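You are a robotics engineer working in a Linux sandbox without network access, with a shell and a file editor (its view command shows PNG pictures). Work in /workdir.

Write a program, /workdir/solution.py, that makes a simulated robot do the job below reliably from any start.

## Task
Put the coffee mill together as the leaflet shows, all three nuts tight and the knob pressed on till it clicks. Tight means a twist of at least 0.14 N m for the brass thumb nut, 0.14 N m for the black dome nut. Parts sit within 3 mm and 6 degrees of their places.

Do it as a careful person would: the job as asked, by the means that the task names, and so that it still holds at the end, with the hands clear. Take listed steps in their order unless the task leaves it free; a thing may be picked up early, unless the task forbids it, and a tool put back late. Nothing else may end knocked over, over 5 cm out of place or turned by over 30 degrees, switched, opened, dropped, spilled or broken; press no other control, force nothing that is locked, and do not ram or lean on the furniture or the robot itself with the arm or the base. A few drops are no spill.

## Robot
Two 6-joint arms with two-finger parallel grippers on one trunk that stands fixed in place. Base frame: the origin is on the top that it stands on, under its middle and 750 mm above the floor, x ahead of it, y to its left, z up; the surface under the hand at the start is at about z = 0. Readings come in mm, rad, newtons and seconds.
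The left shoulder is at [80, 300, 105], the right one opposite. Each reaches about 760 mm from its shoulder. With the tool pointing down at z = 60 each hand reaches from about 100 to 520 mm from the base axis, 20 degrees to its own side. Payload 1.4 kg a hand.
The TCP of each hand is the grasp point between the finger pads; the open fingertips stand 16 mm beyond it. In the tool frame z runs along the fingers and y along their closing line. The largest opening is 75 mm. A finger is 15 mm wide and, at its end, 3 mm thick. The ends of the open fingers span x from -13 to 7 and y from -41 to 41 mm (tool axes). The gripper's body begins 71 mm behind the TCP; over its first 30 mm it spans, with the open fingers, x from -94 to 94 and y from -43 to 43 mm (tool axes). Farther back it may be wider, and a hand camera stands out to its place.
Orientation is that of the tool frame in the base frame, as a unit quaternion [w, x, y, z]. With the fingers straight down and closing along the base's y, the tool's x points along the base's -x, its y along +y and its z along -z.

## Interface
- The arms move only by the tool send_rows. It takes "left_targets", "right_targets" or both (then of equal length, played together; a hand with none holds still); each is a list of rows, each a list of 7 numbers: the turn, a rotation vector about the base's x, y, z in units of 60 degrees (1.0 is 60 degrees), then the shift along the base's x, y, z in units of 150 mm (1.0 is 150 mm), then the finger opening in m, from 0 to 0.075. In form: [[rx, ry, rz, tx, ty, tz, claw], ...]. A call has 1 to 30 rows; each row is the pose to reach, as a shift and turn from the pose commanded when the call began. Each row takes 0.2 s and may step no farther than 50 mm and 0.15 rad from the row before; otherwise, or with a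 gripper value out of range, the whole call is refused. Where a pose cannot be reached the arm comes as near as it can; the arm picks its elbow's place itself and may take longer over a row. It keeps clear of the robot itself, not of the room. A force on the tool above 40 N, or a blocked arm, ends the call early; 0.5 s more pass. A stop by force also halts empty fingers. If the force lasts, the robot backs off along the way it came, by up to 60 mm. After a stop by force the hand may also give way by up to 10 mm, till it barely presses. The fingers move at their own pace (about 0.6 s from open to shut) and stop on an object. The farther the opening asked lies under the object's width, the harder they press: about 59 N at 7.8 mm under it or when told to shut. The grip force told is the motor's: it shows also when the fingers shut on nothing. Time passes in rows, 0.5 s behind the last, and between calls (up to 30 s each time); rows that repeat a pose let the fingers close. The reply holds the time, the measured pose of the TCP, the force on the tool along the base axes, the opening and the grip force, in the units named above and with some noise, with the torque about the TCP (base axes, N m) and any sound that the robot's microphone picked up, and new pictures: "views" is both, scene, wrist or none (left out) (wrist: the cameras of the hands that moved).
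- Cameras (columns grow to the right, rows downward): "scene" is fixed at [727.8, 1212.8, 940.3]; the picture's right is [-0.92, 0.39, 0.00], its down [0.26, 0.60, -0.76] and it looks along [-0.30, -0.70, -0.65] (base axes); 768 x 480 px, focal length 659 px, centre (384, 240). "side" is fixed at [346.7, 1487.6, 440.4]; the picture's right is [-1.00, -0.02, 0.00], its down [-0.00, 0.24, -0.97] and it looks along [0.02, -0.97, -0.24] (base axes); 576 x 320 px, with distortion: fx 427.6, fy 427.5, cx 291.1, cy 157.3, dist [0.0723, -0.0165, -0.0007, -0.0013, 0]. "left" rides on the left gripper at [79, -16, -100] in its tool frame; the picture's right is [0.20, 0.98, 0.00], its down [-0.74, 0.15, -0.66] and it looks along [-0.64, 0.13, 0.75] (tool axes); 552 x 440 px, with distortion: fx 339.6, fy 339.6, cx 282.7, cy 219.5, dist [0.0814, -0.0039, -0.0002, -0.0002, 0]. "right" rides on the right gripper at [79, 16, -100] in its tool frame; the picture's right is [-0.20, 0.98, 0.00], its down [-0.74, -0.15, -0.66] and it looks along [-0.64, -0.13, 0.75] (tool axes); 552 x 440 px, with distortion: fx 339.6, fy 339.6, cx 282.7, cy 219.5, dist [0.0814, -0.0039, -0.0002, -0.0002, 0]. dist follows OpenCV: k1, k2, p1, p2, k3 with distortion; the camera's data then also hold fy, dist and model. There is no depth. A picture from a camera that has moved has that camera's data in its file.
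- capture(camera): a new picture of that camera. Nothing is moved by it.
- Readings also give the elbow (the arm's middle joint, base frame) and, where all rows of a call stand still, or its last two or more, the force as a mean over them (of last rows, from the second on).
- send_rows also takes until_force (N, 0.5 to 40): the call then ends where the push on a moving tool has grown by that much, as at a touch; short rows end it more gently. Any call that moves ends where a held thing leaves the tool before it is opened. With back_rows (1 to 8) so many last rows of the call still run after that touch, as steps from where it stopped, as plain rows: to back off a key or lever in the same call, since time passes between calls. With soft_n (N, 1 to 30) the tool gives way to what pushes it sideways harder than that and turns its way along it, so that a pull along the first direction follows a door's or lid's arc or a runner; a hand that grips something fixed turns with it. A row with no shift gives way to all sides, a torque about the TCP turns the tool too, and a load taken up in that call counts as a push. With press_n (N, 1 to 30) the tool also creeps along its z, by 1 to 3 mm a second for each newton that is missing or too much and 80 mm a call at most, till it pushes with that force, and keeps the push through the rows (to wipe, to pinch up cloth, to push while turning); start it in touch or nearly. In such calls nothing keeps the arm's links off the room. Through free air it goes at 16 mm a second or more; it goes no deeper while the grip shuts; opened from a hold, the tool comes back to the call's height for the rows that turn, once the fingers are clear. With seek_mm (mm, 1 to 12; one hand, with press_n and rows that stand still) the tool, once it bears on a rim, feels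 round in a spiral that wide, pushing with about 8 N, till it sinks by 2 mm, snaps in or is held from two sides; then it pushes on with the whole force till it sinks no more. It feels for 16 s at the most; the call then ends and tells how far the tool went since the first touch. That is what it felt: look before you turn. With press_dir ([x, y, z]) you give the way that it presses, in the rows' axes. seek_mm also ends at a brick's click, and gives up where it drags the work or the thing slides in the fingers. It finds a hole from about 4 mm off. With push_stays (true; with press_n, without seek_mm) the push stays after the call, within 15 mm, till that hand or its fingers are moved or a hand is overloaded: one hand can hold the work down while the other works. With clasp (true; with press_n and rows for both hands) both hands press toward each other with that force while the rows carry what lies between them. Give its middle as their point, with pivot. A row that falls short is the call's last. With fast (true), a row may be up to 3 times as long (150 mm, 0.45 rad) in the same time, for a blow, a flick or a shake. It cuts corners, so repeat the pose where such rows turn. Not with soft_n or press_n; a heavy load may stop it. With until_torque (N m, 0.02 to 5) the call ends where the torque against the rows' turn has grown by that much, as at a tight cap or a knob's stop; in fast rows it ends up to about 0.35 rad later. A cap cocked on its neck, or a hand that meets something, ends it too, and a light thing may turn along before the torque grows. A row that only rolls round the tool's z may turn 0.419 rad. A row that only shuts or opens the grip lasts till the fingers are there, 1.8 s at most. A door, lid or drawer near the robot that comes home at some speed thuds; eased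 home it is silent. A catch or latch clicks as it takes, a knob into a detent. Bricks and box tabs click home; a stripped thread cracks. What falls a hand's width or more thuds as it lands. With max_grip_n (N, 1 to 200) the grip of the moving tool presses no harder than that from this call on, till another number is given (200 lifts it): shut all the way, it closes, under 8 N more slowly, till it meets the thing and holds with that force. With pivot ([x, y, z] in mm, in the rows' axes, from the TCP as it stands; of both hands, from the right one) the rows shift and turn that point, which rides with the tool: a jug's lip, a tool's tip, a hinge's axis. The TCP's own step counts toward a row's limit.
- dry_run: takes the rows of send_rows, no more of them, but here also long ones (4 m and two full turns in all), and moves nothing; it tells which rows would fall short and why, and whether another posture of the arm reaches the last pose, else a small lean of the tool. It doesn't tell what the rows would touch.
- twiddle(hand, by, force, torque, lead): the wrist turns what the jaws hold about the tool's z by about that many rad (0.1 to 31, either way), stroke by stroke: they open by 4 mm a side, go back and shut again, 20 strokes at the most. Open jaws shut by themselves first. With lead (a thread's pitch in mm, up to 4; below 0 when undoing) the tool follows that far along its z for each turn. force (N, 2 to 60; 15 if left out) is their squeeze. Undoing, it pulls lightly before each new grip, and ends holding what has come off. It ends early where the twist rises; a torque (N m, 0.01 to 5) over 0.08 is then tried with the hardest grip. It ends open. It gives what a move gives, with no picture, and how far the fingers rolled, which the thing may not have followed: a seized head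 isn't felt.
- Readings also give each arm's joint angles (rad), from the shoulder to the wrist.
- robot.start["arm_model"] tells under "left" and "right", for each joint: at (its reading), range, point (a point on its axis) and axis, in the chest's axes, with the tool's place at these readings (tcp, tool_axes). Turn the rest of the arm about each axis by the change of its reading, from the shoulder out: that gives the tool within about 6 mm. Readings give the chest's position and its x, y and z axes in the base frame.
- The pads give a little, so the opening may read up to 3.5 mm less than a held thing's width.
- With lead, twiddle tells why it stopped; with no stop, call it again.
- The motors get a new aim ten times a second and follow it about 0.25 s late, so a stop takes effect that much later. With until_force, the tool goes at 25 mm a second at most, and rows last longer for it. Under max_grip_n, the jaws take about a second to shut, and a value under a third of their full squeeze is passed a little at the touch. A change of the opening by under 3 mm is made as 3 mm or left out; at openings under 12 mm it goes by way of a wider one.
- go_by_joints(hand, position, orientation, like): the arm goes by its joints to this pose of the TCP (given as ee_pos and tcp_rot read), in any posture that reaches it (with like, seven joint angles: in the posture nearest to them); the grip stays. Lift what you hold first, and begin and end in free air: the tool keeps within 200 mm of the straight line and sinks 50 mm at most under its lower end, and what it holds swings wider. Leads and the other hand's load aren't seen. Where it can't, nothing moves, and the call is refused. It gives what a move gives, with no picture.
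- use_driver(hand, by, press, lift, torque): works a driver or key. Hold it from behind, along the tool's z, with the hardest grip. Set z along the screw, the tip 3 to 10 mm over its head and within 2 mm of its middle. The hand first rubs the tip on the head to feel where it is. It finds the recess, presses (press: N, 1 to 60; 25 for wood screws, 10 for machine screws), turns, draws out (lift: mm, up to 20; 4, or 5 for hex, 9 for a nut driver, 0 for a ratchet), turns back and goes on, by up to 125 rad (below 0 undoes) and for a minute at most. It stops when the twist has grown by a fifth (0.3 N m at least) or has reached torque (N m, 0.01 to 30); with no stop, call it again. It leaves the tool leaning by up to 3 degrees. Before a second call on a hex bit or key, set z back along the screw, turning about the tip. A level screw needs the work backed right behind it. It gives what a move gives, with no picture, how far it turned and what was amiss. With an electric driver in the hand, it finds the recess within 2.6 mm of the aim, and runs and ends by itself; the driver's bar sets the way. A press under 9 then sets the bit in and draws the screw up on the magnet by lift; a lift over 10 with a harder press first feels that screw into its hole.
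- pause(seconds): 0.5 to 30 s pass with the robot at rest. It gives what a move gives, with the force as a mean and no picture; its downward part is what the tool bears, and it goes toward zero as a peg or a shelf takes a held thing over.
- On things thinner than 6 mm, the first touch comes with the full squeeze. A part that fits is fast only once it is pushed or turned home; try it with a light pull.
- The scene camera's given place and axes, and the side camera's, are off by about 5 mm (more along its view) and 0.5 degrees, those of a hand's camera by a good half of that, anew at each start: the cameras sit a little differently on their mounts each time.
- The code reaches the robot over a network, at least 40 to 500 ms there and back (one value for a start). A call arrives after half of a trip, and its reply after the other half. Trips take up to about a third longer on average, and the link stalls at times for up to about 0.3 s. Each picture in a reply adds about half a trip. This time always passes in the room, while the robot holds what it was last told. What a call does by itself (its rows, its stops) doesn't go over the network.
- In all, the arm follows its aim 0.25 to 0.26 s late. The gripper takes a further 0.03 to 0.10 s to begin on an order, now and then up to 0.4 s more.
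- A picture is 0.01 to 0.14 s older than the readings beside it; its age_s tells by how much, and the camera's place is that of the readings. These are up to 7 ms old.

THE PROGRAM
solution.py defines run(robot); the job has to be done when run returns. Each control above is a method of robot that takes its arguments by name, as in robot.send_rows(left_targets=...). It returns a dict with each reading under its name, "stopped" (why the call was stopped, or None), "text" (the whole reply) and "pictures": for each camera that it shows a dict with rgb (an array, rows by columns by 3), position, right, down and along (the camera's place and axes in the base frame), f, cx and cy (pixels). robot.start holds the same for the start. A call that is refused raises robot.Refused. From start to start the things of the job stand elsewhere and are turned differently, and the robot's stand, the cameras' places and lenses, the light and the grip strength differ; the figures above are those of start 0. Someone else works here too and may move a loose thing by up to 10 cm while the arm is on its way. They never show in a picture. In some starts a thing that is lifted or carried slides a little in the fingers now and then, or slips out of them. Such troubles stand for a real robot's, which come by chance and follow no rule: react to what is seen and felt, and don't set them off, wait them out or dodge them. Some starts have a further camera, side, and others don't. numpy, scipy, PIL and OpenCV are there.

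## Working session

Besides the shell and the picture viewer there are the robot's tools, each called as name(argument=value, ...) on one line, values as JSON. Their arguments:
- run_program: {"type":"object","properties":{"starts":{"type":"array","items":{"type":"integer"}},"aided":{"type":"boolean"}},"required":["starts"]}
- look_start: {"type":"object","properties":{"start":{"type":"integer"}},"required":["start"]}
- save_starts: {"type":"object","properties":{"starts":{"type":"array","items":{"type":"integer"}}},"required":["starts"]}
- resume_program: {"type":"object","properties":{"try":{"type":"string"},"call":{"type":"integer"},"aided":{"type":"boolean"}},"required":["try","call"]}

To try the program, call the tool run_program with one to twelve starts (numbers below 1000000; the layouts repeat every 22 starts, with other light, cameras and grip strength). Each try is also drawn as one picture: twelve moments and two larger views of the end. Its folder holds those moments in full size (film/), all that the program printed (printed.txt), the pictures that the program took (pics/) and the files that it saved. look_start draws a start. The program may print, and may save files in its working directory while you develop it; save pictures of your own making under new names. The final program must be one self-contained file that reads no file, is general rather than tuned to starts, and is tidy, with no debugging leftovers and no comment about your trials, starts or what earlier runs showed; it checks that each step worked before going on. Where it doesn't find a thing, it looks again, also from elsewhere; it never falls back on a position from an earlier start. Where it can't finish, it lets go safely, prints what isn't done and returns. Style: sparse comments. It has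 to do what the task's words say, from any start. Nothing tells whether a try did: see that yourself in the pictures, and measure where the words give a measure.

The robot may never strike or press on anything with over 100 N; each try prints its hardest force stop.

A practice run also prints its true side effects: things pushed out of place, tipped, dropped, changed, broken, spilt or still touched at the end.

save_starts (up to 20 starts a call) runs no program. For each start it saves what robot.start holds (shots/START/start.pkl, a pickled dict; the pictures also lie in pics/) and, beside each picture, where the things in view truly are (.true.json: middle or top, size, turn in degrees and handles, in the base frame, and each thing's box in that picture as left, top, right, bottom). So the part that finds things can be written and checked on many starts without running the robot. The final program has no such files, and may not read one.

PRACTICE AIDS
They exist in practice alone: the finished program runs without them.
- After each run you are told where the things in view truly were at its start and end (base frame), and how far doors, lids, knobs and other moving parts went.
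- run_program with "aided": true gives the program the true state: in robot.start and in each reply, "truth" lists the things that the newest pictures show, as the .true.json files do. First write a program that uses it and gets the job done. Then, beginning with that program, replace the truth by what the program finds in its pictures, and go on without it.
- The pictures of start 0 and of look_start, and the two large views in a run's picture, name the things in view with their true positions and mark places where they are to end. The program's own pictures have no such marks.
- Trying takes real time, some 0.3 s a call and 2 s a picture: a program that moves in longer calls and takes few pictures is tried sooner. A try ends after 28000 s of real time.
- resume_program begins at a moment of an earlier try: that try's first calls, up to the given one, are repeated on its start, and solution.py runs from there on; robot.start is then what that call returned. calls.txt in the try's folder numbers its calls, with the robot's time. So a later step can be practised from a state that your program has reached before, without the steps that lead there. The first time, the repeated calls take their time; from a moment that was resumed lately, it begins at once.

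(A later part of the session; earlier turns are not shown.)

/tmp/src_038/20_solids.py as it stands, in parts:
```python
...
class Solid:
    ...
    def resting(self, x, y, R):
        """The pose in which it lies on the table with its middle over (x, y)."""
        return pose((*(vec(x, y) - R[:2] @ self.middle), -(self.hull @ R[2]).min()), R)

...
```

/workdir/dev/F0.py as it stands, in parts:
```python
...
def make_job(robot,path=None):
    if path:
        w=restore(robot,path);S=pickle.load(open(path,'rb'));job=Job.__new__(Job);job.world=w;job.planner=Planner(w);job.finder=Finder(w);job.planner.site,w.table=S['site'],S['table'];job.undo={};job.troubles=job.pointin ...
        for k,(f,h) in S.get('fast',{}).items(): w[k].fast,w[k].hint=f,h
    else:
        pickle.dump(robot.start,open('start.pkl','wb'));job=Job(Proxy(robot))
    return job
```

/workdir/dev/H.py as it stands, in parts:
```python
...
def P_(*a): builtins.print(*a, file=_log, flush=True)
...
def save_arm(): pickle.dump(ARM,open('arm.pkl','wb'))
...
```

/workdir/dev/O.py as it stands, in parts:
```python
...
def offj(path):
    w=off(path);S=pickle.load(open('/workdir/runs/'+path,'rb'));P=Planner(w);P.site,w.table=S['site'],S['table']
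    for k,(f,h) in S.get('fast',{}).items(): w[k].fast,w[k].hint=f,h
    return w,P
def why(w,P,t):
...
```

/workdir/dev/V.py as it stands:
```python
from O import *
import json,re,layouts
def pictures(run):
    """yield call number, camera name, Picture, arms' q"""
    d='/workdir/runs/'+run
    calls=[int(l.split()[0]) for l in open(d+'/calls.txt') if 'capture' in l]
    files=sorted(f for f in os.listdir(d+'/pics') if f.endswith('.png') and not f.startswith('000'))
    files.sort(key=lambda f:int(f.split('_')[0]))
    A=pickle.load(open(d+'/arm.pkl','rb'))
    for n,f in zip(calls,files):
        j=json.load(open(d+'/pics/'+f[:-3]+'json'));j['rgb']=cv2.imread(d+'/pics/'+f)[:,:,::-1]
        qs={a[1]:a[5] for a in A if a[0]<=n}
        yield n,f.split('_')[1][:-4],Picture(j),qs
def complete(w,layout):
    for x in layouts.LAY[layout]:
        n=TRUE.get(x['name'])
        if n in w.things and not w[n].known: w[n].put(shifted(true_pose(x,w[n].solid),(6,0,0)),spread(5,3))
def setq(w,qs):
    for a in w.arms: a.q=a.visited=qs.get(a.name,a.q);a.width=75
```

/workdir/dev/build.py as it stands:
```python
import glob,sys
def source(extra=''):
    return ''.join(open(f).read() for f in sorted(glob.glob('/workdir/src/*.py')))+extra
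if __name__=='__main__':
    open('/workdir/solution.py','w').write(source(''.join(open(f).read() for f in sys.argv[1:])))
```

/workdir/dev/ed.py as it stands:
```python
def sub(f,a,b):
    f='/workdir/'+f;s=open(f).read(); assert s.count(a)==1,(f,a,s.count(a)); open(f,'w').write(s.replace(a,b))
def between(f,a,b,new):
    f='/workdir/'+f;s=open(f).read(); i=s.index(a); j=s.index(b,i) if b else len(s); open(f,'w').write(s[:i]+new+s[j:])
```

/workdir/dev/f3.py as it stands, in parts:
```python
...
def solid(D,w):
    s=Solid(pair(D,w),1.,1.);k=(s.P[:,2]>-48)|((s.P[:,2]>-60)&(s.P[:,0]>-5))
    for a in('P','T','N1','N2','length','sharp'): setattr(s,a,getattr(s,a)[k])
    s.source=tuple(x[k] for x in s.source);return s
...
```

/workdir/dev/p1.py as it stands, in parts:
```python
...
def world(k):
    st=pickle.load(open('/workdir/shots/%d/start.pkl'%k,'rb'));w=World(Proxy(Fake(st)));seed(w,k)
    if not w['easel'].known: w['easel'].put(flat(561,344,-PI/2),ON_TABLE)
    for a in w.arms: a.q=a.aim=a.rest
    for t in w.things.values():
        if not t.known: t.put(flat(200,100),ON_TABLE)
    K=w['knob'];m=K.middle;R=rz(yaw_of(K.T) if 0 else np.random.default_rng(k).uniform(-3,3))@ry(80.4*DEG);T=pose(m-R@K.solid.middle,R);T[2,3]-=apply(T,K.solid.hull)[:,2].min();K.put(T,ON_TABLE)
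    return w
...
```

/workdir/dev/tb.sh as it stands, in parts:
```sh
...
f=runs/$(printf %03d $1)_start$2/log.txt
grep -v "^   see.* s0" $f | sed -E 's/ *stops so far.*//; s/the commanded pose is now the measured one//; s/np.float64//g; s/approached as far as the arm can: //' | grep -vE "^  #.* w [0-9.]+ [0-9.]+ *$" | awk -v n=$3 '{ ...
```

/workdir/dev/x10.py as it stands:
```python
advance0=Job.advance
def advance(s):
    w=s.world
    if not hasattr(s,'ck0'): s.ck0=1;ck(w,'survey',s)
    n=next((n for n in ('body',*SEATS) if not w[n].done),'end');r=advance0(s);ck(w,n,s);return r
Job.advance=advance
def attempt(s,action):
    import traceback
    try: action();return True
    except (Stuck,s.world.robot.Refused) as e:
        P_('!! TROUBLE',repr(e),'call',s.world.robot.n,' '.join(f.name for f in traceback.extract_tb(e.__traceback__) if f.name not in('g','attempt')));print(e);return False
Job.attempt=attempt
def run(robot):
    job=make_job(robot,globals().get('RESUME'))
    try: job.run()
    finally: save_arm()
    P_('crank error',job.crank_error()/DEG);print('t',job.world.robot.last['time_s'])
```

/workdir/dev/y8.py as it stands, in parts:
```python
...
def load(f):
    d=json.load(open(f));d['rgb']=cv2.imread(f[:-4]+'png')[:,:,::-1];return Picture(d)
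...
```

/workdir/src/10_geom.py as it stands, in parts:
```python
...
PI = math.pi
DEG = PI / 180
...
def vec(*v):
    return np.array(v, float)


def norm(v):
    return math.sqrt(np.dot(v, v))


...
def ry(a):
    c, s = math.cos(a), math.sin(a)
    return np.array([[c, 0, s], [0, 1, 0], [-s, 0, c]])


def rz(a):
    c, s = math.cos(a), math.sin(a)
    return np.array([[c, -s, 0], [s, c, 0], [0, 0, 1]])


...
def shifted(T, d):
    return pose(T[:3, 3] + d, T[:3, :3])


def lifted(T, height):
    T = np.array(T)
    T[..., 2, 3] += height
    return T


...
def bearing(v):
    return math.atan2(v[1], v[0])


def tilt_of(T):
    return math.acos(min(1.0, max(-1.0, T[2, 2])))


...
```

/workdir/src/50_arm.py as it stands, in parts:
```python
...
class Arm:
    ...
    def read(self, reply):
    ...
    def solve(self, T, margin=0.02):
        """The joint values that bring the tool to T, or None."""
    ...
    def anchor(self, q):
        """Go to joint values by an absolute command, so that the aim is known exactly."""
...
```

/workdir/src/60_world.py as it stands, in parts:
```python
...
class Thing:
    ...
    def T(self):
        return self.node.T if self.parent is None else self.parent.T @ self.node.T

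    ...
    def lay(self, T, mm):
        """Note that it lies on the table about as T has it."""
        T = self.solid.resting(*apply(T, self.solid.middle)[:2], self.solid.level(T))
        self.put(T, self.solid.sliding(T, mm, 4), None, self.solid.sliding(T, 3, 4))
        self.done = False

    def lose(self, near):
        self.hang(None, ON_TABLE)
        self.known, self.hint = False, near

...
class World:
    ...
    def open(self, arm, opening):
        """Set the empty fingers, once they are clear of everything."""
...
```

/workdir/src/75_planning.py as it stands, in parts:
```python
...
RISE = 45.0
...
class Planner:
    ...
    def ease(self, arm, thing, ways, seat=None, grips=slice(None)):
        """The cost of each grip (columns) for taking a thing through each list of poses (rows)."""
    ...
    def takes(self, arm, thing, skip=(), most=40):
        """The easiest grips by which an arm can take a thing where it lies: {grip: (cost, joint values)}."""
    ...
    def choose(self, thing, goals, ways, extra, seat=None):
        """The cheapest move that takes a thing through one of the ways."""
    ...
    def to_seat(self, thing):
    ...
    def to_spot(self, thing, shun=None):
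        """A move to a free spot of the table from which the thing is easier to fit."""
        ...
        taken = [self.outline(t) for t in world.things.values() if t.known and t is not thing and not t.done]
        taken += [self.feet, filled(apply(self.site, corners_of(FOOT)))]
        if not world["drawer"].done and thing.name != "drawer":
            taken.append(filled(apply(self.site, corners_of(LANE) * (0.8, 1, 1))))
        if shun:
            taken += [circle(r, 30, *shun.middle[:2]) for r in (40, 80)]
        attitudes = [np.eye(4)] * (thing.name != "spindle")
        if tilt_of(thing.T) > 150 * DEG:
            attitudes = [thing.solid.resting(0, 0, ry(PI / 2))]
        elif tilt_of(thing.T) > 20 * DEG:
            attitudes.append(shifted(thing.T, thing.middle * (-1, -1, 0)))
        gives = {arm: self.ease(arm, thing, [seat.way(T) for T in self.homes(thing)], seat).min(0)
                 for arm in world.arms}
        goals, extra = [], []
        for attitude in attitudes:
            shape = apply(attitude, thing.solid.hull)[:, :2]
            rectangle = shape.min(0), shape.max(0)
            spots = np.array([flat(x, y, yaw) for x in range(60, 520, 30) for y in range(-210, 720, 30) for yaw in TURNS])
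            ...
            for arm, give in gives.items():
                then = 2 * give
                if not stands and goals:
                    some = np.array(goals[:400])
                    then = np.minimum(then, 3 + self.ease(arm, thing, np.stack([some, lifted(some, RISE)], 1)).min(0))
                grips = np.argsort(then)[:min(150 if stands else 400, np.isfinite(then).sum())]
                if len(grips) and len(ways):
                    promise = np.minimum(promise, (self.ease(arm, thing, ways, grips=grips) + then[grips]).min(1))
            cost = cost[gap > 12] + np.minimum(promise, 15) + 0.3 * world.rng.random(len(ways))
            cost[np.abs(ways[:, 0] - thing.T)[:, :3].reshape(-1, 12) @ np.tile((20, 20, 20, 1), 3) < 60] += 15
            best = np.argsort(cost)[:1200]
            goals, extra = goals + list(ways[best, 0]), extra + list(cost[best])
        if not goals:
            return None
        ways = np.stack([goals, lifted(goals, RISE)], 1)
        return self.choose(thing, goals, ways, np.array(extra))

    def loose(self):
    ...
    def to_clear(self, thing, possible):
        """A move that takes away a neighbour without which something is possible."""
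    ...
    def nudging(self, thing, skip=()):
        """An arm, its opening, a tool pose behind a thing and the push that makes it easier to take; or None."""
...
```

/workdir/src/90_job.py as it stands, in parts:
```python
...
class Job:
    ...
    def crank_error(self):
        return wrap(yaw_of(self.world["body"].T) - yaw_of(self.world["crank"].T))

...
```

```bash
cd /workdir/dev; cat > n9.py <<'E'
from V import *
w,P=offj('038_start311/ck_nut1.pkl');t=w['nut 2']
for xy in ((427,362),(430,450),(250,480),(400,150),(520,350),(300,120)):
    t.lay(t.solid.resting(*xy,ry(PI)),2);print(xy,tilt_of(t.T)/DEG,t.T[:3,3]);why(w,P,t)
    for a in w.arms:
        tk=P.takes(a,t,(),150);print(a.name,len(tk),sorted({int(round(math.acos(-P.tools['nut'][g][2,2])/DEG)) for g in tk}))
    m=P.to_spot(t);print(m and (m.arm.name,m.goal[:3,3],tilt_of(m.goal)/DEG))
E
python n9.py
```

```text
(427, 362) 180.0 [427.  362.   14.7]
left 12 {('body', -30): 3, ('nut 1', -20): 2, ('hopper', -20): 2, ('nut 1', -25): 1, ('nut 1', -15): 1, ('body', -20): 2, ('hopper', -25): 1}
right 0 {}
left 0 []
right 0 []
None
(430, 450) 180.0 [430.  450.   14.7]
left 12 {('body', -10): 1, 'ok': 4, ('body', -5): 1, ('hopper', -10): 1, ('body', -25): 1, ('body', -30): 2, ('spindle', -25): 1, ('body', -20): 1}
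right 0 {}
left 4 [132]
right 0 []
None
(250, 480) 180.0 [250.  480.   14.7]
left 11 {'ok': 8, ('body', -30): 2, ('body', -25): 1}
right 0 {}
left 8 [132]
right 0 []
None
(400, 150) 180.0 [400.  150.   14.7]
left 12 {'ok': 5, ('body', -15): 2, ('body', -30): 3, ('wheel', -10): 1, ('wheel', -15): 1}
right 8 {'ok': 4, ('easel', -45): 1, ('easel', -25): 1, ('wheel', -10): 1, ('wheel', -15): 1}
left 5 [132]
right 4 [132]
None
(520, 350) 180.0 [520.  350.   14.7]
left 12 {('body', -30): 3, ('body', -20): 1, 'ok': 7, ('drawer', -20): 1}
right 0 {}
left 7 [132]
right 0 []
None
(300, 120) 180.0 [300.  120.   14.7]
left 12 {('block', -15): 2, ('block', -5): 1, 'ok': 6, ('body', -20): 1, ('body', -30): 1, ('drawer', -25): 1}
right 11 {('block', -5): 1, 'ok': 3, ('easel', -30): 1, ('easel', -20): 1, ('easel', -5): 1, ('crank', -10): 1, ('crank', -5): 1, ('block', -10): 1, ('block', -15): 1}
left 6 [132]
right 3 [132]
None
```

```bash
cd /workdir/dev; python - <<'E'
from ed import *
sub('src/75_planning.py','''            attitudes = [thing.solid.resting(0, 0, ry(PI / 2))]
''','''            tools = [self.tools[thing.kind][grip] for arm in world.arms for grip in self.takes(arm, thing, most=2)]
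            attitudes = [thing.solid.resting(0, 0, ry(PI / 2) @ rz(-bearing(G[:3, 2]))) for G in tools]
''')
E
cat > n8.py <<'E'
from V import *
import time,resource
for run,xy in (('038_start311',(427,362)),('038_start317',(648,206)),('038_start317',(250,480)),('038_start311',(400,150))):
    w,P=offj(run+'/ck_nut1.pkl');t=w['nut 2'];t.lay(t.solid.resting(*xy,ry(PI)),2);print('--',run,xy)
    for k in range(7):
        t0=time.time();m=P.to_seat(t)
        if m: print('seat',m.arm.name,math.acos(-m.G[2,2])/DEG);break
        m=P.to_spot(t) or P.to_clear(t,P.can_take)
        if m: print(m.thing.name,m.arm.name,m.goal[:3,3].round(),tilt_of(m.goal)/DEG,m.arm.solve(t.T@m.G).round(2),m.arm.solve(m.goal@m.G).round(2),round(time.time()-t0));m.thing.lay(m.goal,2);continue
        for P.whim in (0,.5,1,2):
            r=P.nudging(t);print('nudge',P.whim,r and (r[0].name,r[1],r[2][:3,3],r[3]),round(time.time()-t0))
            if r: break
        P.whim=0
        if not r: break
        t.lay(shifted(t.T,r[3]*(1-30/norm(r[3]))),2)
print(resource.getrusage(0).ru_maxrss/1e3)
E
python n8.py
```

```text
-- 038_start311 (427, 362)
nudge 0 ('left', 0.0, array([430.06, 328.38,  14.92]), array([  0.  , 143.88,   0.  ])) 24
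nut 2 left [212. 233.  11.] 90.0 [ 0.65  0.23  2.17  0.12 -0.64 -0.72] [-0.84  0.45  2.09  1.25  0.28 -0.38] 2
seat left 42.0
-- 038_start317 (648, 206)
nudge 0 None 40
nudge 0.5 ('left', 0.0, array([674.73, 207.4 ,  13.74]), array([-143.88,    0.  ,    0.  ])) 40
nut 2 left [272. 277.  11.] 90.0 [-0.29  0.45  1.9   0.11  0.39  0.4 ] [ 0.44  0.44  2.12  1.18 -0.56  0.73] 4
nut 2 left [397. 330.  11.] 90.0 [ 0.07 -0.07  2.33  0.95 -0.02  1.26] [ 0.09  0.48  1.65  1.08 -0.02 -0.08] 5
seat left 42.0
-- 038_start317 (250, 480)
nut 2 left [242. 307.  11.] 90.0 [ 0.73 -0.5   2.84  0.03  0.03  0.04] [ 0.59  0.42  2.15  1.23 -0.48  0.59] 3
nut 2 left [397. 362.  11.] 90.0 [ 0.14 -0.23  2.45  0.95  0.08  1.19] [ 0.19  0.39  1.77  0.95 -0.01  0.08] 6
seat left 42.0
-- 038_start311 (400, 150)
nut 2 right [ 154. -126.   11.] 90.0 [ 0.98  0.63  1.61  0.02 -0.13 -0.07] [ 0.32 -0.04  2.68  0.67  0.72 -1.21] 6
nut 2 left [152. -67.  11.] 90.0 [-1.35  0.58  1.43  0.88  0.03  0.31] [-1.32  0.37  1.76  0.76 -0.03  0.02] 3
nut 2 left [184.  -6.  11.] 90.0 [-1.32  0.46  1.62  0.91 -0.03  0.02] [-1.18  0.29  1.87  0.84 -0.02  0.14] 3
nut 2 left [122. -97.  11.] 90.0 [-1.19  0.2   1.99  0.71 -0.    0.14] [-1.41  0.45  1.64  0.8  -0.01  0.11] 3
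nut 2 right [120. -37.  11.] 90.0 [ 1.38 -0.05  2.28  0.77  0.05  0.52] [1.4  0.17 2.04 0.77 0.02 0.25] 3
nut 2 left [182.  -7.  11.] 90.0 [-1.4   0.33  1.81  0.85 -0.05 -0.17] [-1.2   0.29  1.87  0.84 -0.04 -0.11] 3
nut 2 left [120. -37.  11.] 90.0 [-1.2   0.29  1.87  0.84 -0.04 -0.11] [-1.4   0.33  1.81  0.85 -0.05 -0.17] 3
189.192
```

```bash
cd /workdir; grep -h "to_spot" runs/03[128]_*/log.txt | awk '{print $2,$NF}' | sort | uniq -c | sort -rn | head -20; grep -h "to_seat knob" runs/03[128]_*/log.txt | awk '{print $3,$5}' | sort | uniq -c | tr '\n' ' '
```

```text
     53 none crank
     47 dome tilt0
     21 none knob
     21 knob tilt80
     19 none 2
     13 knob tilt0
     12 hopper tilt0
     10 crank tilt0
      9 none 1
      7 nut tilt0
      6 drawer tilt0
      4 lid tilt0
      2 ring tilt0
      1 wheel tilt0
      1 nut tilt90
      1 none wheel
      6 left lean24      25 left lean30       1 right lean30 
```

```bash
cd /workdir/dev; python - <<'E'
from ed import *
sub('src/75_planning.py','''            cost = cost[gap > 12] + np.minimum(promise, 15) + 0.3 * world.rng.random(len(ways))
''','''            cost = cost[gap > 12] + np.minimum(promise, 15) + 0.3 * world.rng.random(len(ways))
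            cost += 0 if stands else 2 * len(self.tried)
''')
sub('dev/n8.py',"m.thing.lay(m.goal,2);continue","P.tried.append(t.T@m.G);m.thing.lay(m.goal,2);continue")
E
python n8.py | cut -c1-60
cat > r1.py <<'E'
def run(robot):
    import glob
    y=robot.start['left_joint angles'];t=robot.start['time_s']
    for path,hint in RES:
        S=pickle.load(open(path,'rb'))
        st=pickle.load(open(os.path.dirname(path)+'/start.pkl','rb'))
        if np.allclose(st['chest position'],robot.start['chest position'],atol=.3) or len(RES)==1: break
    job=make_job(robot,path);w=job.world
    for a in w.arms: a.read(robot.start);a.opening=a.width;a.anchor(a.q)
    w['nut 2'].lose(vec(*hint))
    job.attempt(job.recover)
    try: job.run()
    finally: save_arm()
    P_('crank error',job.crank_error()/DEG);print('t',job.world.robot.last['time_s'])
E
echo "RES=[('/workdir/runs/038_start311/ck_nut1.pkl',(454,395,46))]" > r311.py; cd ..; python dev/build.py dev/H.py dev/F0.py dev/x10.py dev/r1.py dev/r311.py; sed -n '506,510p' runs/038_start311/calls.txt | cut -c1-150; grep -nE "TROUBLE|LOST" runs/038_start317/log.txt | head -4; sed -n '357,361p' runs/038_start317/calls.txt | cut -c1-150
```

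```text
-- 038_start311 (427, 362)
nudge 0 ('left', 0.0, array([430.06, 328.38,  14.92]), array
nut 2 left [212. 233.  11.] 90.0 [ 0.65  0.23  2.17  0.12 -0
seat left 42.0
-- 038_start317 (648, 206)
nudge 0 None 39
nudge 0.5 ('left', 0.0, array([674.73, 207.4 ,  13.74]), arr
nut 2 left [272. 277.  11.] 90.0 [-0.29  0.45  1.9   0.11  0
nut 2 left [397. 330.  11.] 90.0 [ 0.07 -0.07  2.33  0.95 -0
seat left 42.0
-- 038_start317 (250, 480)
nut 2 left [242. 307.  11.] 90.0 [ 0.73 -0.5   2.84  0.03  0
nut 2 left [397. 362.  11.] 90.0 [ 0.14 -0.23  2.45  0.95  0
seat left 42.0
-- 038_start311 (400, 150)
nut 2 right [ 154. -126.   11.] 90.0 [ 0.98  0.63  1.61  0.0
nut 2 left [152. -67.  11.] 90.0 [-1.35  0.58  1.43  0.88  0
nut 2 right [ 88. -97.  11.] 90.0 [1.3  0.09 2.14 0.77 0.06 
nut 2 right [150. -37.  11.] 90.0 [ 1.44 -0.06  2.3   0.76 -
nut 2 left [184.  -6.  11.] 90.0 [-1.32  0.36  1.78  0.86 -0
nut 2 left [152. -37.  11.] 90.0 [-1.18  0.29  1.87  0.84 -0
nut 2 left [120. -97.  11.] 90.0 [-1.3  -0.06  2.39  0.14 -0
193.144
506 1032.4 s send_rows
507 1034.4 s send_rows
508 1035.3 s go_by_joints
509 1037.1 s send_rows
510 1040.8 s send_rows
124:  lose ('LOST', 'nut 2', array([715., 377.,   7.]))
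161:!! TROUBLE Stuck('the hopper slipped out of the fingers') call 200 work advance advance fit insert lower pass_gate line follow play <genexpr> send send
162:  lose ('LOST', 'hopper', array([297.,  11., 165.]))
267:  lose ('LOST', 'nut 2', array([669., 402.,   7.]))
357 774.5 s capture
358 776.8 s send_rows
359 777.6 s go_by_joints
360 780.8 s send_rows
361 785.4 s send_rows
```

```bash
cd /workdir/dev; cat > n9.py <<'E'
from V import *
w,P=offj('038_start311/ck_nut1.pkl');t=w['nut 2'];t.lay(t.solid.resting(400,150,ry(PI)),2)
lean=lambda g:int(round(math.acos(-P.tools['nut'][g][2,2])/DEG))
for k in range(4):
    m=P.to_spot(t);P.tried.append(t.T@m.G);t.lay(m.goal,2);print(m.arm.name,t.T[:3,3].round(),'axis',t.T[:3,2].round(2),'goal y',m.goal[:3,1].round(2))
    for a in w.arms:
        c=P.ease(a,t,[[t.T,lifted(t.T,45)]])[0]
        print('  ',a.name,sorted({lean(g) for g in np.flatnonzero(np.isfinite(c))}),sorted({lean(g) for g in P.takes(a,t,(),150)}))
    why(w,P,t)
E
python n9.py
```

```text
right [ 154. -126.   11.] axis [-0.5   0.87  0.  ] goal y [ 0.61  0.35 -0.71]
   left [42, 48, 54, 60, 66, 72, 78, 84, 90] [72, 78, 84, 90]
   right [48, 54, 60, 66, 72, 78, 84, 90, 96, 102, 108, 114, 120, 126, 132] [66, 72, 78, 84, 90, 96, 102, 108, 114, 120, 126, 132]
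left 9 {'ok': 4, ('base', -5): 1, ('base', -10): 2, ('base', -15): 2}
right 23 {('base', -25): 1, ('base', -20): 1, ('base', -10): 1, 'ok': 20}
left [152. -67.  11.] axis [-0.26  0.97  0.  ] goal y [-0.97 -0.26  0.  ]
   left [42, 48, 54, 60, 66, 72, 78, 84, 90, 96] [54, 60, 66, 72, 78, 84, 90, 96]
   right [66, 72, 78, 84, 90, 96, 102, 108, 114, 120, 126, 132] [66, 72, 78, 84, 90, 96, 102, 108, 114, 120, 126, 132]
left 10 {'ok': 8, ('block', -5): 1, ('block', -15): 1}
right 12 {'ok': 12}
right [120. -97.  11.] axis [0. 1. 0.] goal y [-1.  0.  0.]
   left [42, 48, 54, 60, 66, 72, 78, 84, 90, 96] [54, 60, 66, 72, 78, 84, 90, 96]
   right [66, 72, 78, 84, 90, 96, 102, 108, 114, 120, 126, 132] [66, 72, 78, 84, 90, 96, 102, 108, 114]
left 10 {'ok': 8, ('block', -5): 1, ('block', -15): 1}
right 12 {'ok': 9, ('base', -5): 1, ('base', -10): 2}
left [ 152. -127.   11.] axis [-0.26  0.97  0.  ] goal y [-0.97 -0.26  0.  ]
   left [42, 48, 54, 60, 66, 72, 78, 84, 90] [48, 54, 60, 66, 72, 78, 84, 90]
   right [54, 60, 66, 72, 78, 84, 90, 96, 102, 108, 114, 120, 126, 132] [54, 60, 66, 72, 78, 84, 90, 96, 102, 108, 114, 120, 126, 132]
left 9 {'ok': 8, ('block', -5): 1}
right 19 {'ok': 19}
```

```bash
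cd /workdir/dev; python - <<'E'
from ed import *
sub('src/75_planning.py','''            cost += 0 if stands else 2 * len(self.tried)
''','')
sub('src/75_planning.py','''        if not goals:
            return None
        ways = np.stack([goals, lifted(goals, RISE)], 1)
        return self.choose(thing, goals, ways, np.array(extra))
''','''        return self.relay(thing, np.array(goals), np.array(extra)) if goals else None

    def relay(self, thing, goals, extra):
        """The cheapest move to one of the goals; where it leaves the thing lying, best one that it can be fitted from."""
        first, was = None, (thing.parent, thing.node.T)
        for _ in range(12):
            move = self.choose(thing, goals, np.stack([goals, lifted(goals, RISE)], 1), extra)
            first = first or move
            if not move or tilt_of(move.goal) < 20 * DEG:
                return move or first
            thing.parent, thing.node.T = None, move.goal
            then = self.to_seat(thing)
            thing.parent, thing.node.T = was
            if then:
                return move
            extra = extra + 5 * (np.linalg.norm((goals - move.goal)[:, :3, 2:] * (150, 1), axis=(1, 2)) < 80)
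        return first
''')
E
time python n8.py | cut -c1-120
```

```text
-- 038_start311 (427, 362)
nudge 0 ('left', 0.0, array([430.06, 328.38,  14.92]), array([  0.  , 143.88,   0.  ])) 23
nut 2 left [212. 233.  11.] 90.0 [ 0.65  0.23  2.17  0.12 -0.64 -0.72] [-0.84  0.45  2.09  1.25  0.28 -0.38] 2
seat left 42.0
-- 038_start317 (648, 206)
nudge 0 None 39
nudge 0.5 ('left', 0.0, array([674.73, 207.4 ,  13.74]), array([-143.88,    0.  ,    0.  ])) 39
nut 2 left [272. 277.  11.] 90.0 [-0.29  0.45  1.9   0.11  0.39  0.4 ] [ 0.44  0.44  2.12  1.18 -0.56  0.73] 8
nut 2 left [337. 362.  11.] 90.0 [ 0.07 -0.07  2.33  0.95 -0.02  1.26] [ 0.23  0.29  1.93  1.   -0.02  0.04] 4
seat left 42.0
-- 038_start317 (250, 480)
nut 2 left [242. 307.  11.] 90.0 [ 0.73 -0.5   2.84  0.03  0.03  0.04] [ 0.59  0.42  2.15  1.23 -0.48  0.59] 7
nut 2 left [367. 300.  11.] 90.0 [ 0.22 -0.18  2.42  0.96 -0.02  1.1 ] [ 0.01  0.37  1.82  1.03 -0.02 -0.  ] 4
seat left 42.0
-- 038_start311 (400, 150)
nut 2 right [305. 145.  11.] 90.0 [ 1.03  0.67  1.53  0.12 -0.36 -0.3 ] [ 0.8   0.97  1.1   1.02  0.74 -1.51] 6
seat left 42.0
187.98
real	1m34.886s
user	1m34.187s
sys	0m1.032s
```

```bash
cd /workdir/dev; cat > r1.py <<'E'
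def run(robot):
    path,name,hint=min(RES,key=lambda r:abs(r[0]-robot.start['time_s']))[1:]
    job=make_job(robot,path);w=job.world
    for a in w.arms: a.read(robot.start);a.opening=min(max(a.width,0),75);a.anchor(a.q)
    if name: w[name].lose(vec(*hint))
    job.attempt(job.recover)
    try: job.run()
    finally: save_arm()
    P_('crank error',job.crank_error()/DEG);print('t',job.world.robot.last['time_s'])
E
grep -nE "TROUBLE|LOST" ../runs/038_start317/log.txt | sed -n 4,7p | cut -c1-120
echo "RES=[(1035,'/workdir/runs/038_start311/ck_nut1.pkl','nut 2',(454,395,46)),(777,'/workdir/runs/038_start317/ck_nut1.pkl','nut 2',(669,402,40))]" > r311.py; cd ..; python dev/build.py dev/H.py dev/F0.py dev/x10.py dev/r1.py dev/r311.py; python -m pyflakes solution.py 2>/dev/null | head -3
```

```text
267:  lose ('LOST', 'nut 2', array([669., 402.,   7.]))
278:!! TROUBLE Stuck('the nut 2 slipped out of the fingers') call 359 work advance advance fit_nut insert lower travel f
279:  lose ('LOST', 'nut 2', array([576., 277., 103.]))
289:!! TROUBLE Stuck('the left arm is held up') call 381 work advance advance find_lost follow_up inspect approach trave
```

resume_program(try="038_start311", call=508)

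```text
start 311: the program ran to its end; ended at 3038 s after 921 calls; force stops 0; side effects: none; picture: runs/040_start311/film.png
truly, at the start (base frame, mm): coffee mill body middle [282.0, 364.0, 47.0], turned -11.0 degrees; grounds drawer middle [365.0, 145.0, 21.0], turned 54.0 degrees; ring burr middle [201.0, 138.0, 11.0], turned -145.0 degrees; burr spindle middle [115.0, 86.0, 63.0], turned -163.0 degrees; copper hopper middle [411.0, 560.0, 23.0], turned 111.0 degrees; hopper lid middle [-94.0, 75.0, 7.0], turned 134.0 degrees; grind wheel middle [311.0, 24.0, 5.0], turned -104.0 degrees; steel crank middle [242.0, -61.0, 12.0], turned -135.0 degrees; brass thumb nut middle [454.0, 394.0, 8.0], turned 147.0 degrees; brass thumb nut middle [226.0, 228.0, 8.0], turned -44.0 degrees; black dome nut middle [37.0, 132.0, 10.0], turned 118.0 degrees; crank knob middle [593.0, 490.0, 13.0], turned -92.0 degrees; leaflet middle [458.0, -35.0, 133.0], turned -136.0 degrees; spindle block middle [115.0, 86.0, 7.0], turned -163.0 degrees
truly, at the end (base frame, mm): coffee mill body middle [336.0, 326.0, 47.0], turned 15.0 degrees; grounds drawer middle [344.0, 299.0, 31.0], turned 15.0 degrees; ring burr middle [337.0, 325.0, 73.0], turned -165.0 degrees; burr spindle middle [337.0, 325.0, 111.0], turned -92.0 degrees; copper hopper middle [336.0, 325.0, 99.0], turned 14.0 degrees; hopper lid middle [337.0, 325.0, 129.0], turned -169.0 degrees; grind wheel middle [337.0, 325.0, 141.0], turned -50.0 degrees; steel crank middle [377.0, 335.0, 158.0], turned 14.0 degrees; brass thumb nut middle [373.0, 387.0, 89.0], turned -34.0 degrees; black dome nut middle [338.0, 325.0, 164.0], turned 149.0 degrees; crank knob middle [420.0, 345.0, 173.0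], turned 107.0 degrees
the nut 2 is out of reach
the nut 2 is out of reach
the knob has missed its seat
the knob has missed its seat
the knob does not go in
The mill is put together.
t 3037.6
```

```bash
cd /workdir; grep -E "LOST|note|NOTHING|recognise|follow_up|TROUBLE|to_seat|to_spot|nudging|take|put|seated|CK|press|ACROSS|swing|in_seat|peck" runs/040_start311/log.txt | sed 's/np.float64//g; s/array//g; s/, None//' | cut -c1-150 | head -90
```

```text
  lose ('LOST', 'nut 2', ([454., 395.,  46.]))
== CK survey call 481 t 1044.4 real 7
  note ('nut 2', 'worth 0.62', ([425., 363.,   7.]), 'yaw -140 tilt 180')
  to_seat none nut 2
  to_spot none nut 2
  nudging ('nut 2', '370/9/-139', 'left', 0.0, 'lean', 11.999999999999986, ([427.99, 328.34,  14.92]), ([  0.  , 144.55,   0.  ]))
  lose ('LOST', 'nut 2', ([425., 435.,   7.]))
  note ('nut 2', 'worth 0.80', ([413., 390.,   7.]), 'yaw 72 tilt 180')
  to_seat none nut 2
  to_spot none nut 2
  lose ('LOST', 'nut 2', ([413., 390.,   7.]))
!! TROUBLE Stuck('the nut 2 is out of reach') call 493 work advance advance fit_nut insert fetch rearrange
  note ('nut 2', 'worth 0.61', ([413., 390.,   7.]), 'yaw -37 tilt 180')
  to_seat none nut 2
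  to_spot none nut 2
  lose ('LOST', 'nut 2', ([413., 390.,   7.]))
!! TROUBLE Stuck('the nut 2 is out of reach') call 497 work advance advance fit_nut insert fetch rearrange
  note ('nut 2', 'worth 0.59', ([413., 390.,   7.]), 'yaw -76 tilt 180')
  to_seat none nut 2
  to_spot none nut 2
  nudging ('nut 2', '364/14/-76', 'left', 0.0, 'lean', 14.999999999999995, ([407.68, 357.22,  14.87]), ([ 28.36, 105.83,   0.  ]))
  lose ('LOST', 'nut 2', ([427., 443.,   7.]))
  note ('nut 2', 'worth 0.77', ([407., 422.,   7.]), 'yaw 177 tilt 180')
  to_seat none nut 2
  to_spot none nut 2
  nudging ('nut 2', '367/19/177', 'left', 0.0, 'lean', 11.999999999999986, ([427.02, 393.28,  14.92]), ([-72.13, 124.94,   0.  ]))
  lose ('LOST', 'nut 2', ([371., 484.,   7.]))
  note ('nut 2', 'worth 0.83', ([369., 459.,   7.]), 'yaw -115 tilt 180')
  to_seat none nut 2
  to_seat nut 2 left w22 lean42 q[ 0.34 -0.45  2.7   0.95 -0.84 -1.68]
  to_spot nut 2 left w22 lean132 q[ 0.74  0.06  2.35  0.2  -0.69 -0.85] to 166/-23/-90 tilt90
  take (True, 'nut 2', 20.5, 'level 5.5/4.5', 'call', 539, 't', 1261.1)
  put ('nut 2', ([   0.4,   -1.4,   -0.5,    0.1,   -1.1, -165. ]))
  to_seat nut 2 left w22 lean42 q[ 0.34 -0.44  2.7   0.97 -0.84 -1.71]
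  take (True, 'nut 2', 19.4, 'level 3.9/4.5', 'call', 561, 't', 1295.8)
  seated (True, 'nut 2', ([0.21, 0.44, 0.39]), 'tilt 0.4')
== CK nut 2 call 623 t 1480.4 real 835
  to_seat lid left w30 lean30 q[-2.35 -0.04  2.24  0.74  0.48  1.28]
  take (True, 'lid', 28.1, 'level 6.5/7.0', 'call', 638, 't', 1508.5)
  seated (True, 'lid', ([-0.49, -0.71,  0.22]), 'tilt 0.2')
== CK lid call 654 t 1536.9 real 894
  to_seat wheel left w39 lean18 q[-0.84  0.31  1.88  0.62  0.01  0.11]
  take (True, 'wheel', 38.8, 'level 1.2/1.5', 'call', 666, 't', 1555.0)
  seated (True, 'wheel', ([0.6 , 0.09, 0.14]), 'tilt 0.7')
== CK wheel call 681 t 1573.3 real 932
  to_seat crank left w23 lean18 q[-0.97  0.45  1.67  0.85 -0.31 -1.09]
  take (True, 'crank', 22.0, 'level 1.3/1.0', 'call', 694, 't', 1593.5)
  seated (True, 'crank', ([ 0.32, -0.5 ,  4.83]), 'tilt 12.5')
== CK crank call 712 t 1625.1 real 1047
  to_seat dome left w21 lean24 q[-1.53 -0.28  2.47  1.04 -0.44 -1.89]
  take (True, 'dome', 20.5, 'level 3.1/2.5', 'call', 727, 't', 1649.3)
  peck (13.6, False, ([ 0.6, -0.7, 13.1,  0.5,  1.1,  0.1]))
  ACROSS dome (True, True) [ 0.8 -0.6 15.2  0.1  0.2  0.1] -> [ 2.1 -1.  16.4  0.4 -0.3  0.2] 748
  lose ('LOST', 'crank', ([378., 335., 154.]))
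  seated (True, 'dome', ([-0.38, -0.93,  0.25]), 'tilt 0.3')
== CK dome call 817 t 1927.4 real 1947
  in_seat ('crank', ([0., 0., 0.]), -169.12267765396777)
  lose ('LOST', 'crank', ([354., 287., 157.]))
  in_seat ('crank', ([0., 0., 0.]), -89.75805697314902)
  swing_crank 1.3782313628020744
  to_seat none knob
  to_seat knob left w29 lean30 q[ 0.63  0.72  1.36  0.88 -0.87 -1.36]
  to_spot knob left w40 lean90 q[ 0.33  0.83  1.11  0.63 -0.04 -0.39] to 492/19/133 tilt80
  take (True, 'knob', 39.1, 'level -4.8/-6.0', 'call', 854, 't', 1981.8)
  put ('knob', ([-0.5,  1.4, -2.8,  0.8, -0. , -0.1]))
  to_seat knob left w29 lean30 q[ 0.62  0.72  1.36  0.88 -0.87 -1.38]
  take (True, 'knob', 27.0, 'level 21.3/22.0', 'call', 879, 't', 2015.0)
  ACROSS knob (True, True) [-1.8  3.  25.2  0.3 -0.4  0.1] -> [-1.7  2.6 22.9  1.1 -1.  -0.5] 887
  peck (15.8, False, ([-0.5,  0.2, 15.8,  0.1, -0.7,  0. ]))
  ACROSS knob (True, True) [ 0.6 -0.7 17.9 -0.4  0.1  0. ] -> [-8.5  4.3 18.1 -0.2 -1.3  6.8] 910
  peck (15.8, False, ([ 1.4, -2. , 16.2,  0.1, -0.8, -0.4]))
  peck (15.8, True, ([-1.7,  1.5, 13.5,  0.2, -0.4,  1. ]))
  lose ('LOST', 'crank', ([379., 329., 158.]))
!! TROUBLE Stuck('the knob has missed its seat') call 946 work advance advance fit_knob press
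  put ('knob', ([ 0.3, -1. ,  1.5, -3.4,  0. ,  0.6]))
  in_seat ('crank', ([0., 0., 0.]), -120.6763108759182)
  lose ('LOST', 'crank', ([377., 312., 158.]))
  in_seat ('crank', ([0., 0., 0.]), -92.98711045673234)
  swing_crank 4.6248532564875084
  to_seat knob left w29 lean30 q[ 0.62  0.68  1.43  0.79 -0.86 -1.29]
  take (True, 'knob', 25.8, 'level 22.4/22.0', 'call', 991, 't', 2239.7)
  ACROSS knob (True, True) [-3.  -0.3 24.2  0.1 -0.3 -0.1] -> [-5.9 -3.3 23.2 -4.7  5.2  1.1] 997
  lose ('LOST', 'crank', ([379., 334., 158.]))
!! TROUBLE Stuck('the knob has missed its seat') call 1009 work advance advance fit_knob press
  put ('knob', ([ 0.5, -5.1,  3.1, -2.8,  0. ,  0.5]))
  in_seat ('crank', ([0., 0., 0.]), -89.20631716624885)
  swing_crank 0.8407605322584991
  to_seat knob left w29 lean30 q[ 0.64  0.67  1.46  0.74 -0.85 -1.24]
  take (True, 'knob', 25.8, 'level 21.7/22.0', 'call', 1038, 't', 2343.1)
  ACROSS knob (True, True) [-2.6  2.1 24.4  0.6 -0.4  0.4] -> [-3.7 -0.6 22.4 -3.8  0.9  2. ] 1046
```

View /workdir/runs/040_start311/film.png

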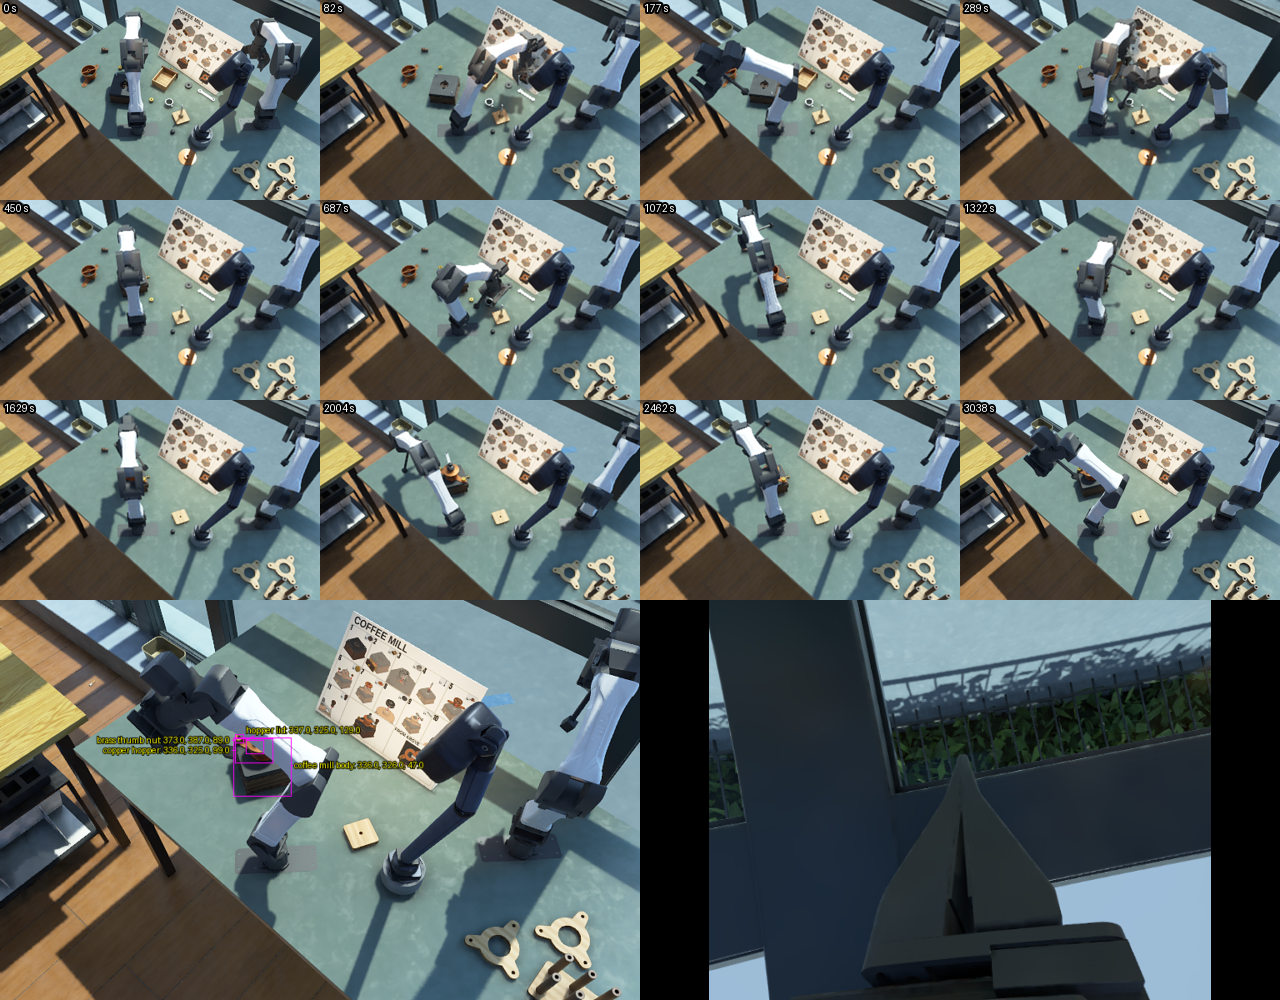

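```bash
cd /workdir; grep -E "LOST|TROUBLE|to_seat|to_spot|take|put|seated|CK|press|ACROSS|swing|in_seat|peck|point_cr" runs/040_start311/log.txt | sed 's/np.float64//g; s/array//g; s/, None//' | cut -c1-150 | sed -n '/call., 1038/,$p' | head -40; grep -n "" runs/040_start311/log.txt | sed -n '/ACROSS knob.* 997/,/TROUBLE/p' | cut -c1-170 | head -40; ls runs/040_start311/o | awk -F. '$1>985 && $1<1012' | tr '\n' ' '
```

```text
  take (True, 'knob', 25.8, 'level 21.7/22.0', 'call', 1038, 't', 2343.1)
  ACROSS knob (True, True) [-2.6  2.1 24.4  0.6 -0.4  0.4] -> [-3.7 -0.6 22.4 -3.8  0.9  2. ] 1046
  peck (15.8, False, ([ 0.6, -0.1, 17. , -0. , -1. , -0.1]))
  ACROSS knob (True, True) [ 0.8 -1.3 18.3 -0.3  0.1  0.2] -> [-2.4 -1.3 18.9 -2.9  1.8  2.1] 1071
  peck (15.8, False, ([-0.6,  0.6, 17.2,  0.9, -0.6,  0.1]))
  peck (15.8, False, ([-0.1, -0.3, 17.8,  0.3, -1. ,  0.9]))
  ACROSS knob (True, True) [-0.2 -1.  20.7 -0.1 -0.3  1.2] -> [-1.8 -3.6 21.3 -5.2  1.3  2.7] 1113
  peck (15.8, False, ([-0.6,  0. , 17.8,  0.6, -0.8, -0.7]))
  peck (15.8, False, ([ 0.6, -0.6, 18. ,  0.2, -0.4,  0.1]))
  ACROSS knob (True, True) [-0.1 -0.1 24.5  0.1 -0.   0. ] -> [-1.  -4.  24.9 -5.5  2.7  0.6] 1160
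  peck (15.8, False, ([-0.4,  0.6, 17.3,  0.2, -0.9,  0.1]))
  ACROSS knob (True, True) [ 0.7  0.8 21.   0.1 -0.4  0.1] -> [-0.2 -0.8 21.4 -2.6 -1.7  1.3] 1183
  peck (15.8, False, ([-0.9,  0.3, 17.6,  0.8, -0.9,  0.2]))
  peck (15.8, False, ([ 1.4, -1.1, 18.3,  0.5, -0.8,  1.2]))
  ACROSS knob (True, True) [ 3.  -1.3 19.4  0.2 -0.2  0.9] -> [ 1.4 -3.3 19.1 -4.3 -0.6  2.7] 1222
  peck (15.8, False, ([ 0.5, -0.2, 17.6,  0.5, -0.8, -0.8]))
  peck (15.8, False, ([ 0.3, -0.9, 17.6,  0.9, -0.5,  0.2]))
!! TROUBLE Stuck('the knob does not go in') call 1262 work advance advance fit_knob insert
  put ('knob', ([-0.7, -4.2, -4.2, -7. , -0. ,  1.2]))
  lose ('LOST', 'crank', ([369., 297., 157.]))
  in_seat ('crank', ([0., 0., 0.]), -94.17632051892983)
  lose ('LOST', 'crank', ([379., 330., 158.]))
  in_seat ('crank', ([0., 0., 0.]), -87.48240556384019)
  swing_crank -0.20345104693630514
  to_seat knob left w29 lean30 q[ 0.62  0.6   1.59  0.53 -0.8  -1.04]
  take (True, 'knob', 27.0, 'level 21.2/22.0', 'call', 1309, 't', 2872.1)
  ACROSS knob (True, True) [-3.1  3.1 25.3  1.  -0.2  0.8] -> [-2.7  3.2 22.5  2.1 -0.1 -0.2] 1317
  peck (15.8, False, ([-0.5, -1. , 15.7,  0.5, -0.6, -0.3]))
  ACROSS knob (True, True) [-0.3 -2.  18.  -0.3  0.   0.1] -> [-6.9  1.6 18.4  0.2 -1.   4.5] 1341
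  press (True, ([ 1.4,  1.9,  0.4,  1.1, -0.4, -0.4]))
  seated (True, 'knob', ([0.93, 0.34, 0.03]), 'tilt 0.3')
== CK knob call 1356 t 2982.4 real 4128
  point_crank 2.5905182322846145
== CK end call 1378 t 3012.2 real 4183
  point_crank 0.892830807517608
== CK end call 1396 t 3031.3 real 4223
== CK end call 1396 t 3031.3 real 4223
650:  ACROSS knob (True, True) [-3.  -0.3 24.2  0.1 -0.3 -0.1] -> [-5.9 -3.3 23.2 -4.7  5.2  1.1] 997
651:   see#999 knob s0.85 p0.68 inn [ 1.2  0.6  1.4  0.2 -1.9 -0.4] 
652:   see#999 body s0.67 p0.47 inn [ 0.3  0.7 -0.   0.1 -0.2  0.4] 
653:   see#999 hopper s0.76 p0.12 inn [ 0.1  0.6 -0.1 -2.4 -0.1  0.8] 
654:   see#999 drawer s0.70 p0.21 inn [ 0.2  0.1 -0.2  0.5 -0.4  0.2] 
655:   see#999 crank s0.80 p0.14 inn [-0.   0.2  0.   0.4  0.1  0.4] 
656:   see#999 lid s0.86 p0.32 inn [-0.1  0.2 -0.2 -0.1  0.2 -0.6] 
657:   see#999 wheel s0.52 p0.28 inn [ 0.1  0.4 -0.2  0.7 -1.4  0.2] 
658:   see#999 dome s0.69 p0.55 inn [ 0.4  0.2 -0.2  1.  -0.2 -0.4] 
659:   see#999 nut 1 s0.69 p0.95 inn [-0.1  0.4 -0.5  0.7 -1.1  0.1] 
660:   see#999 nut 2 s0.74 p1.00 inn [-0.3 -0.4 -0.8  0.5 -0.6  0.1] 
661:  sink 11.3 [-0.1 -0.3 12.   0.1 -0.1  0.1] F[-2.6 -1.4 -1.9]
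662:  sink 6.0 [ 0.4 -0.2  6.8  0.2 -0.1  0.1] F[1.7 0.3 0.5]
663:   see#1003 knob s0.85 p0.70 inn [ 0.8  0.3  1.3  0.2 -1.3  0.2] 
664:   see#1003 body s0.68 p0.47 inn [ 0.1 -0.7 -0.7  0.1 -0.2  0. ] 
665:   see#1003 hopper s0.72 p0.13 inn [-0.2 -0.4 -0.1 -0.4 -0.7 -0.1] 
666:   see#1003 drawer s0.71 p0.21 inn [-0.   0.1 -0.5  0.5 -0.6  0.1] 
667:   see#1003 crank s0.86 p0.15 inn [ 0.  -0.   0.   0.8  0.1  3.5] 
668:   see#1003 lid s0.87 p0.33 inn [-0.2 -0.  -0.4 -0.  -0.2 -0.1] 
669:   see#1003 wheel s0.56 p0.29 inn [-0.1  0.3 -0.4  1.2 -1.8  0.8] 
670:   see#1003 dome s0.70 p0.60 inn [ 0.2  0.4 -0.6  1.4  0.2 -0. ] 
671:   see#1003 nut 1 s0.68 p0.95 inn [-0.1  0.4 -2.1 -0.5 -1.9 -0.3] 
672:   see#1003 nut 2 s0.72 p0.99 inn [-0.2 -0.3 -0.6  0.5 -0.4  0.2] 
673:  sink 24.0 [ 4.6 -3.6 25.3  0.1 -0.4  0. ] F[-1.  -0.7 -1.4]
674:  lose ('LOST', 'crank', array([379., 334., 158.]))
675:!! TROUBLE Stuck('the knob has missed its seat') call 1009 work advance advance fit_knob press
0991.jpg 0993.jpg 0995.jpg 0996.jpg 0999.jpg 1003.jpg 
```

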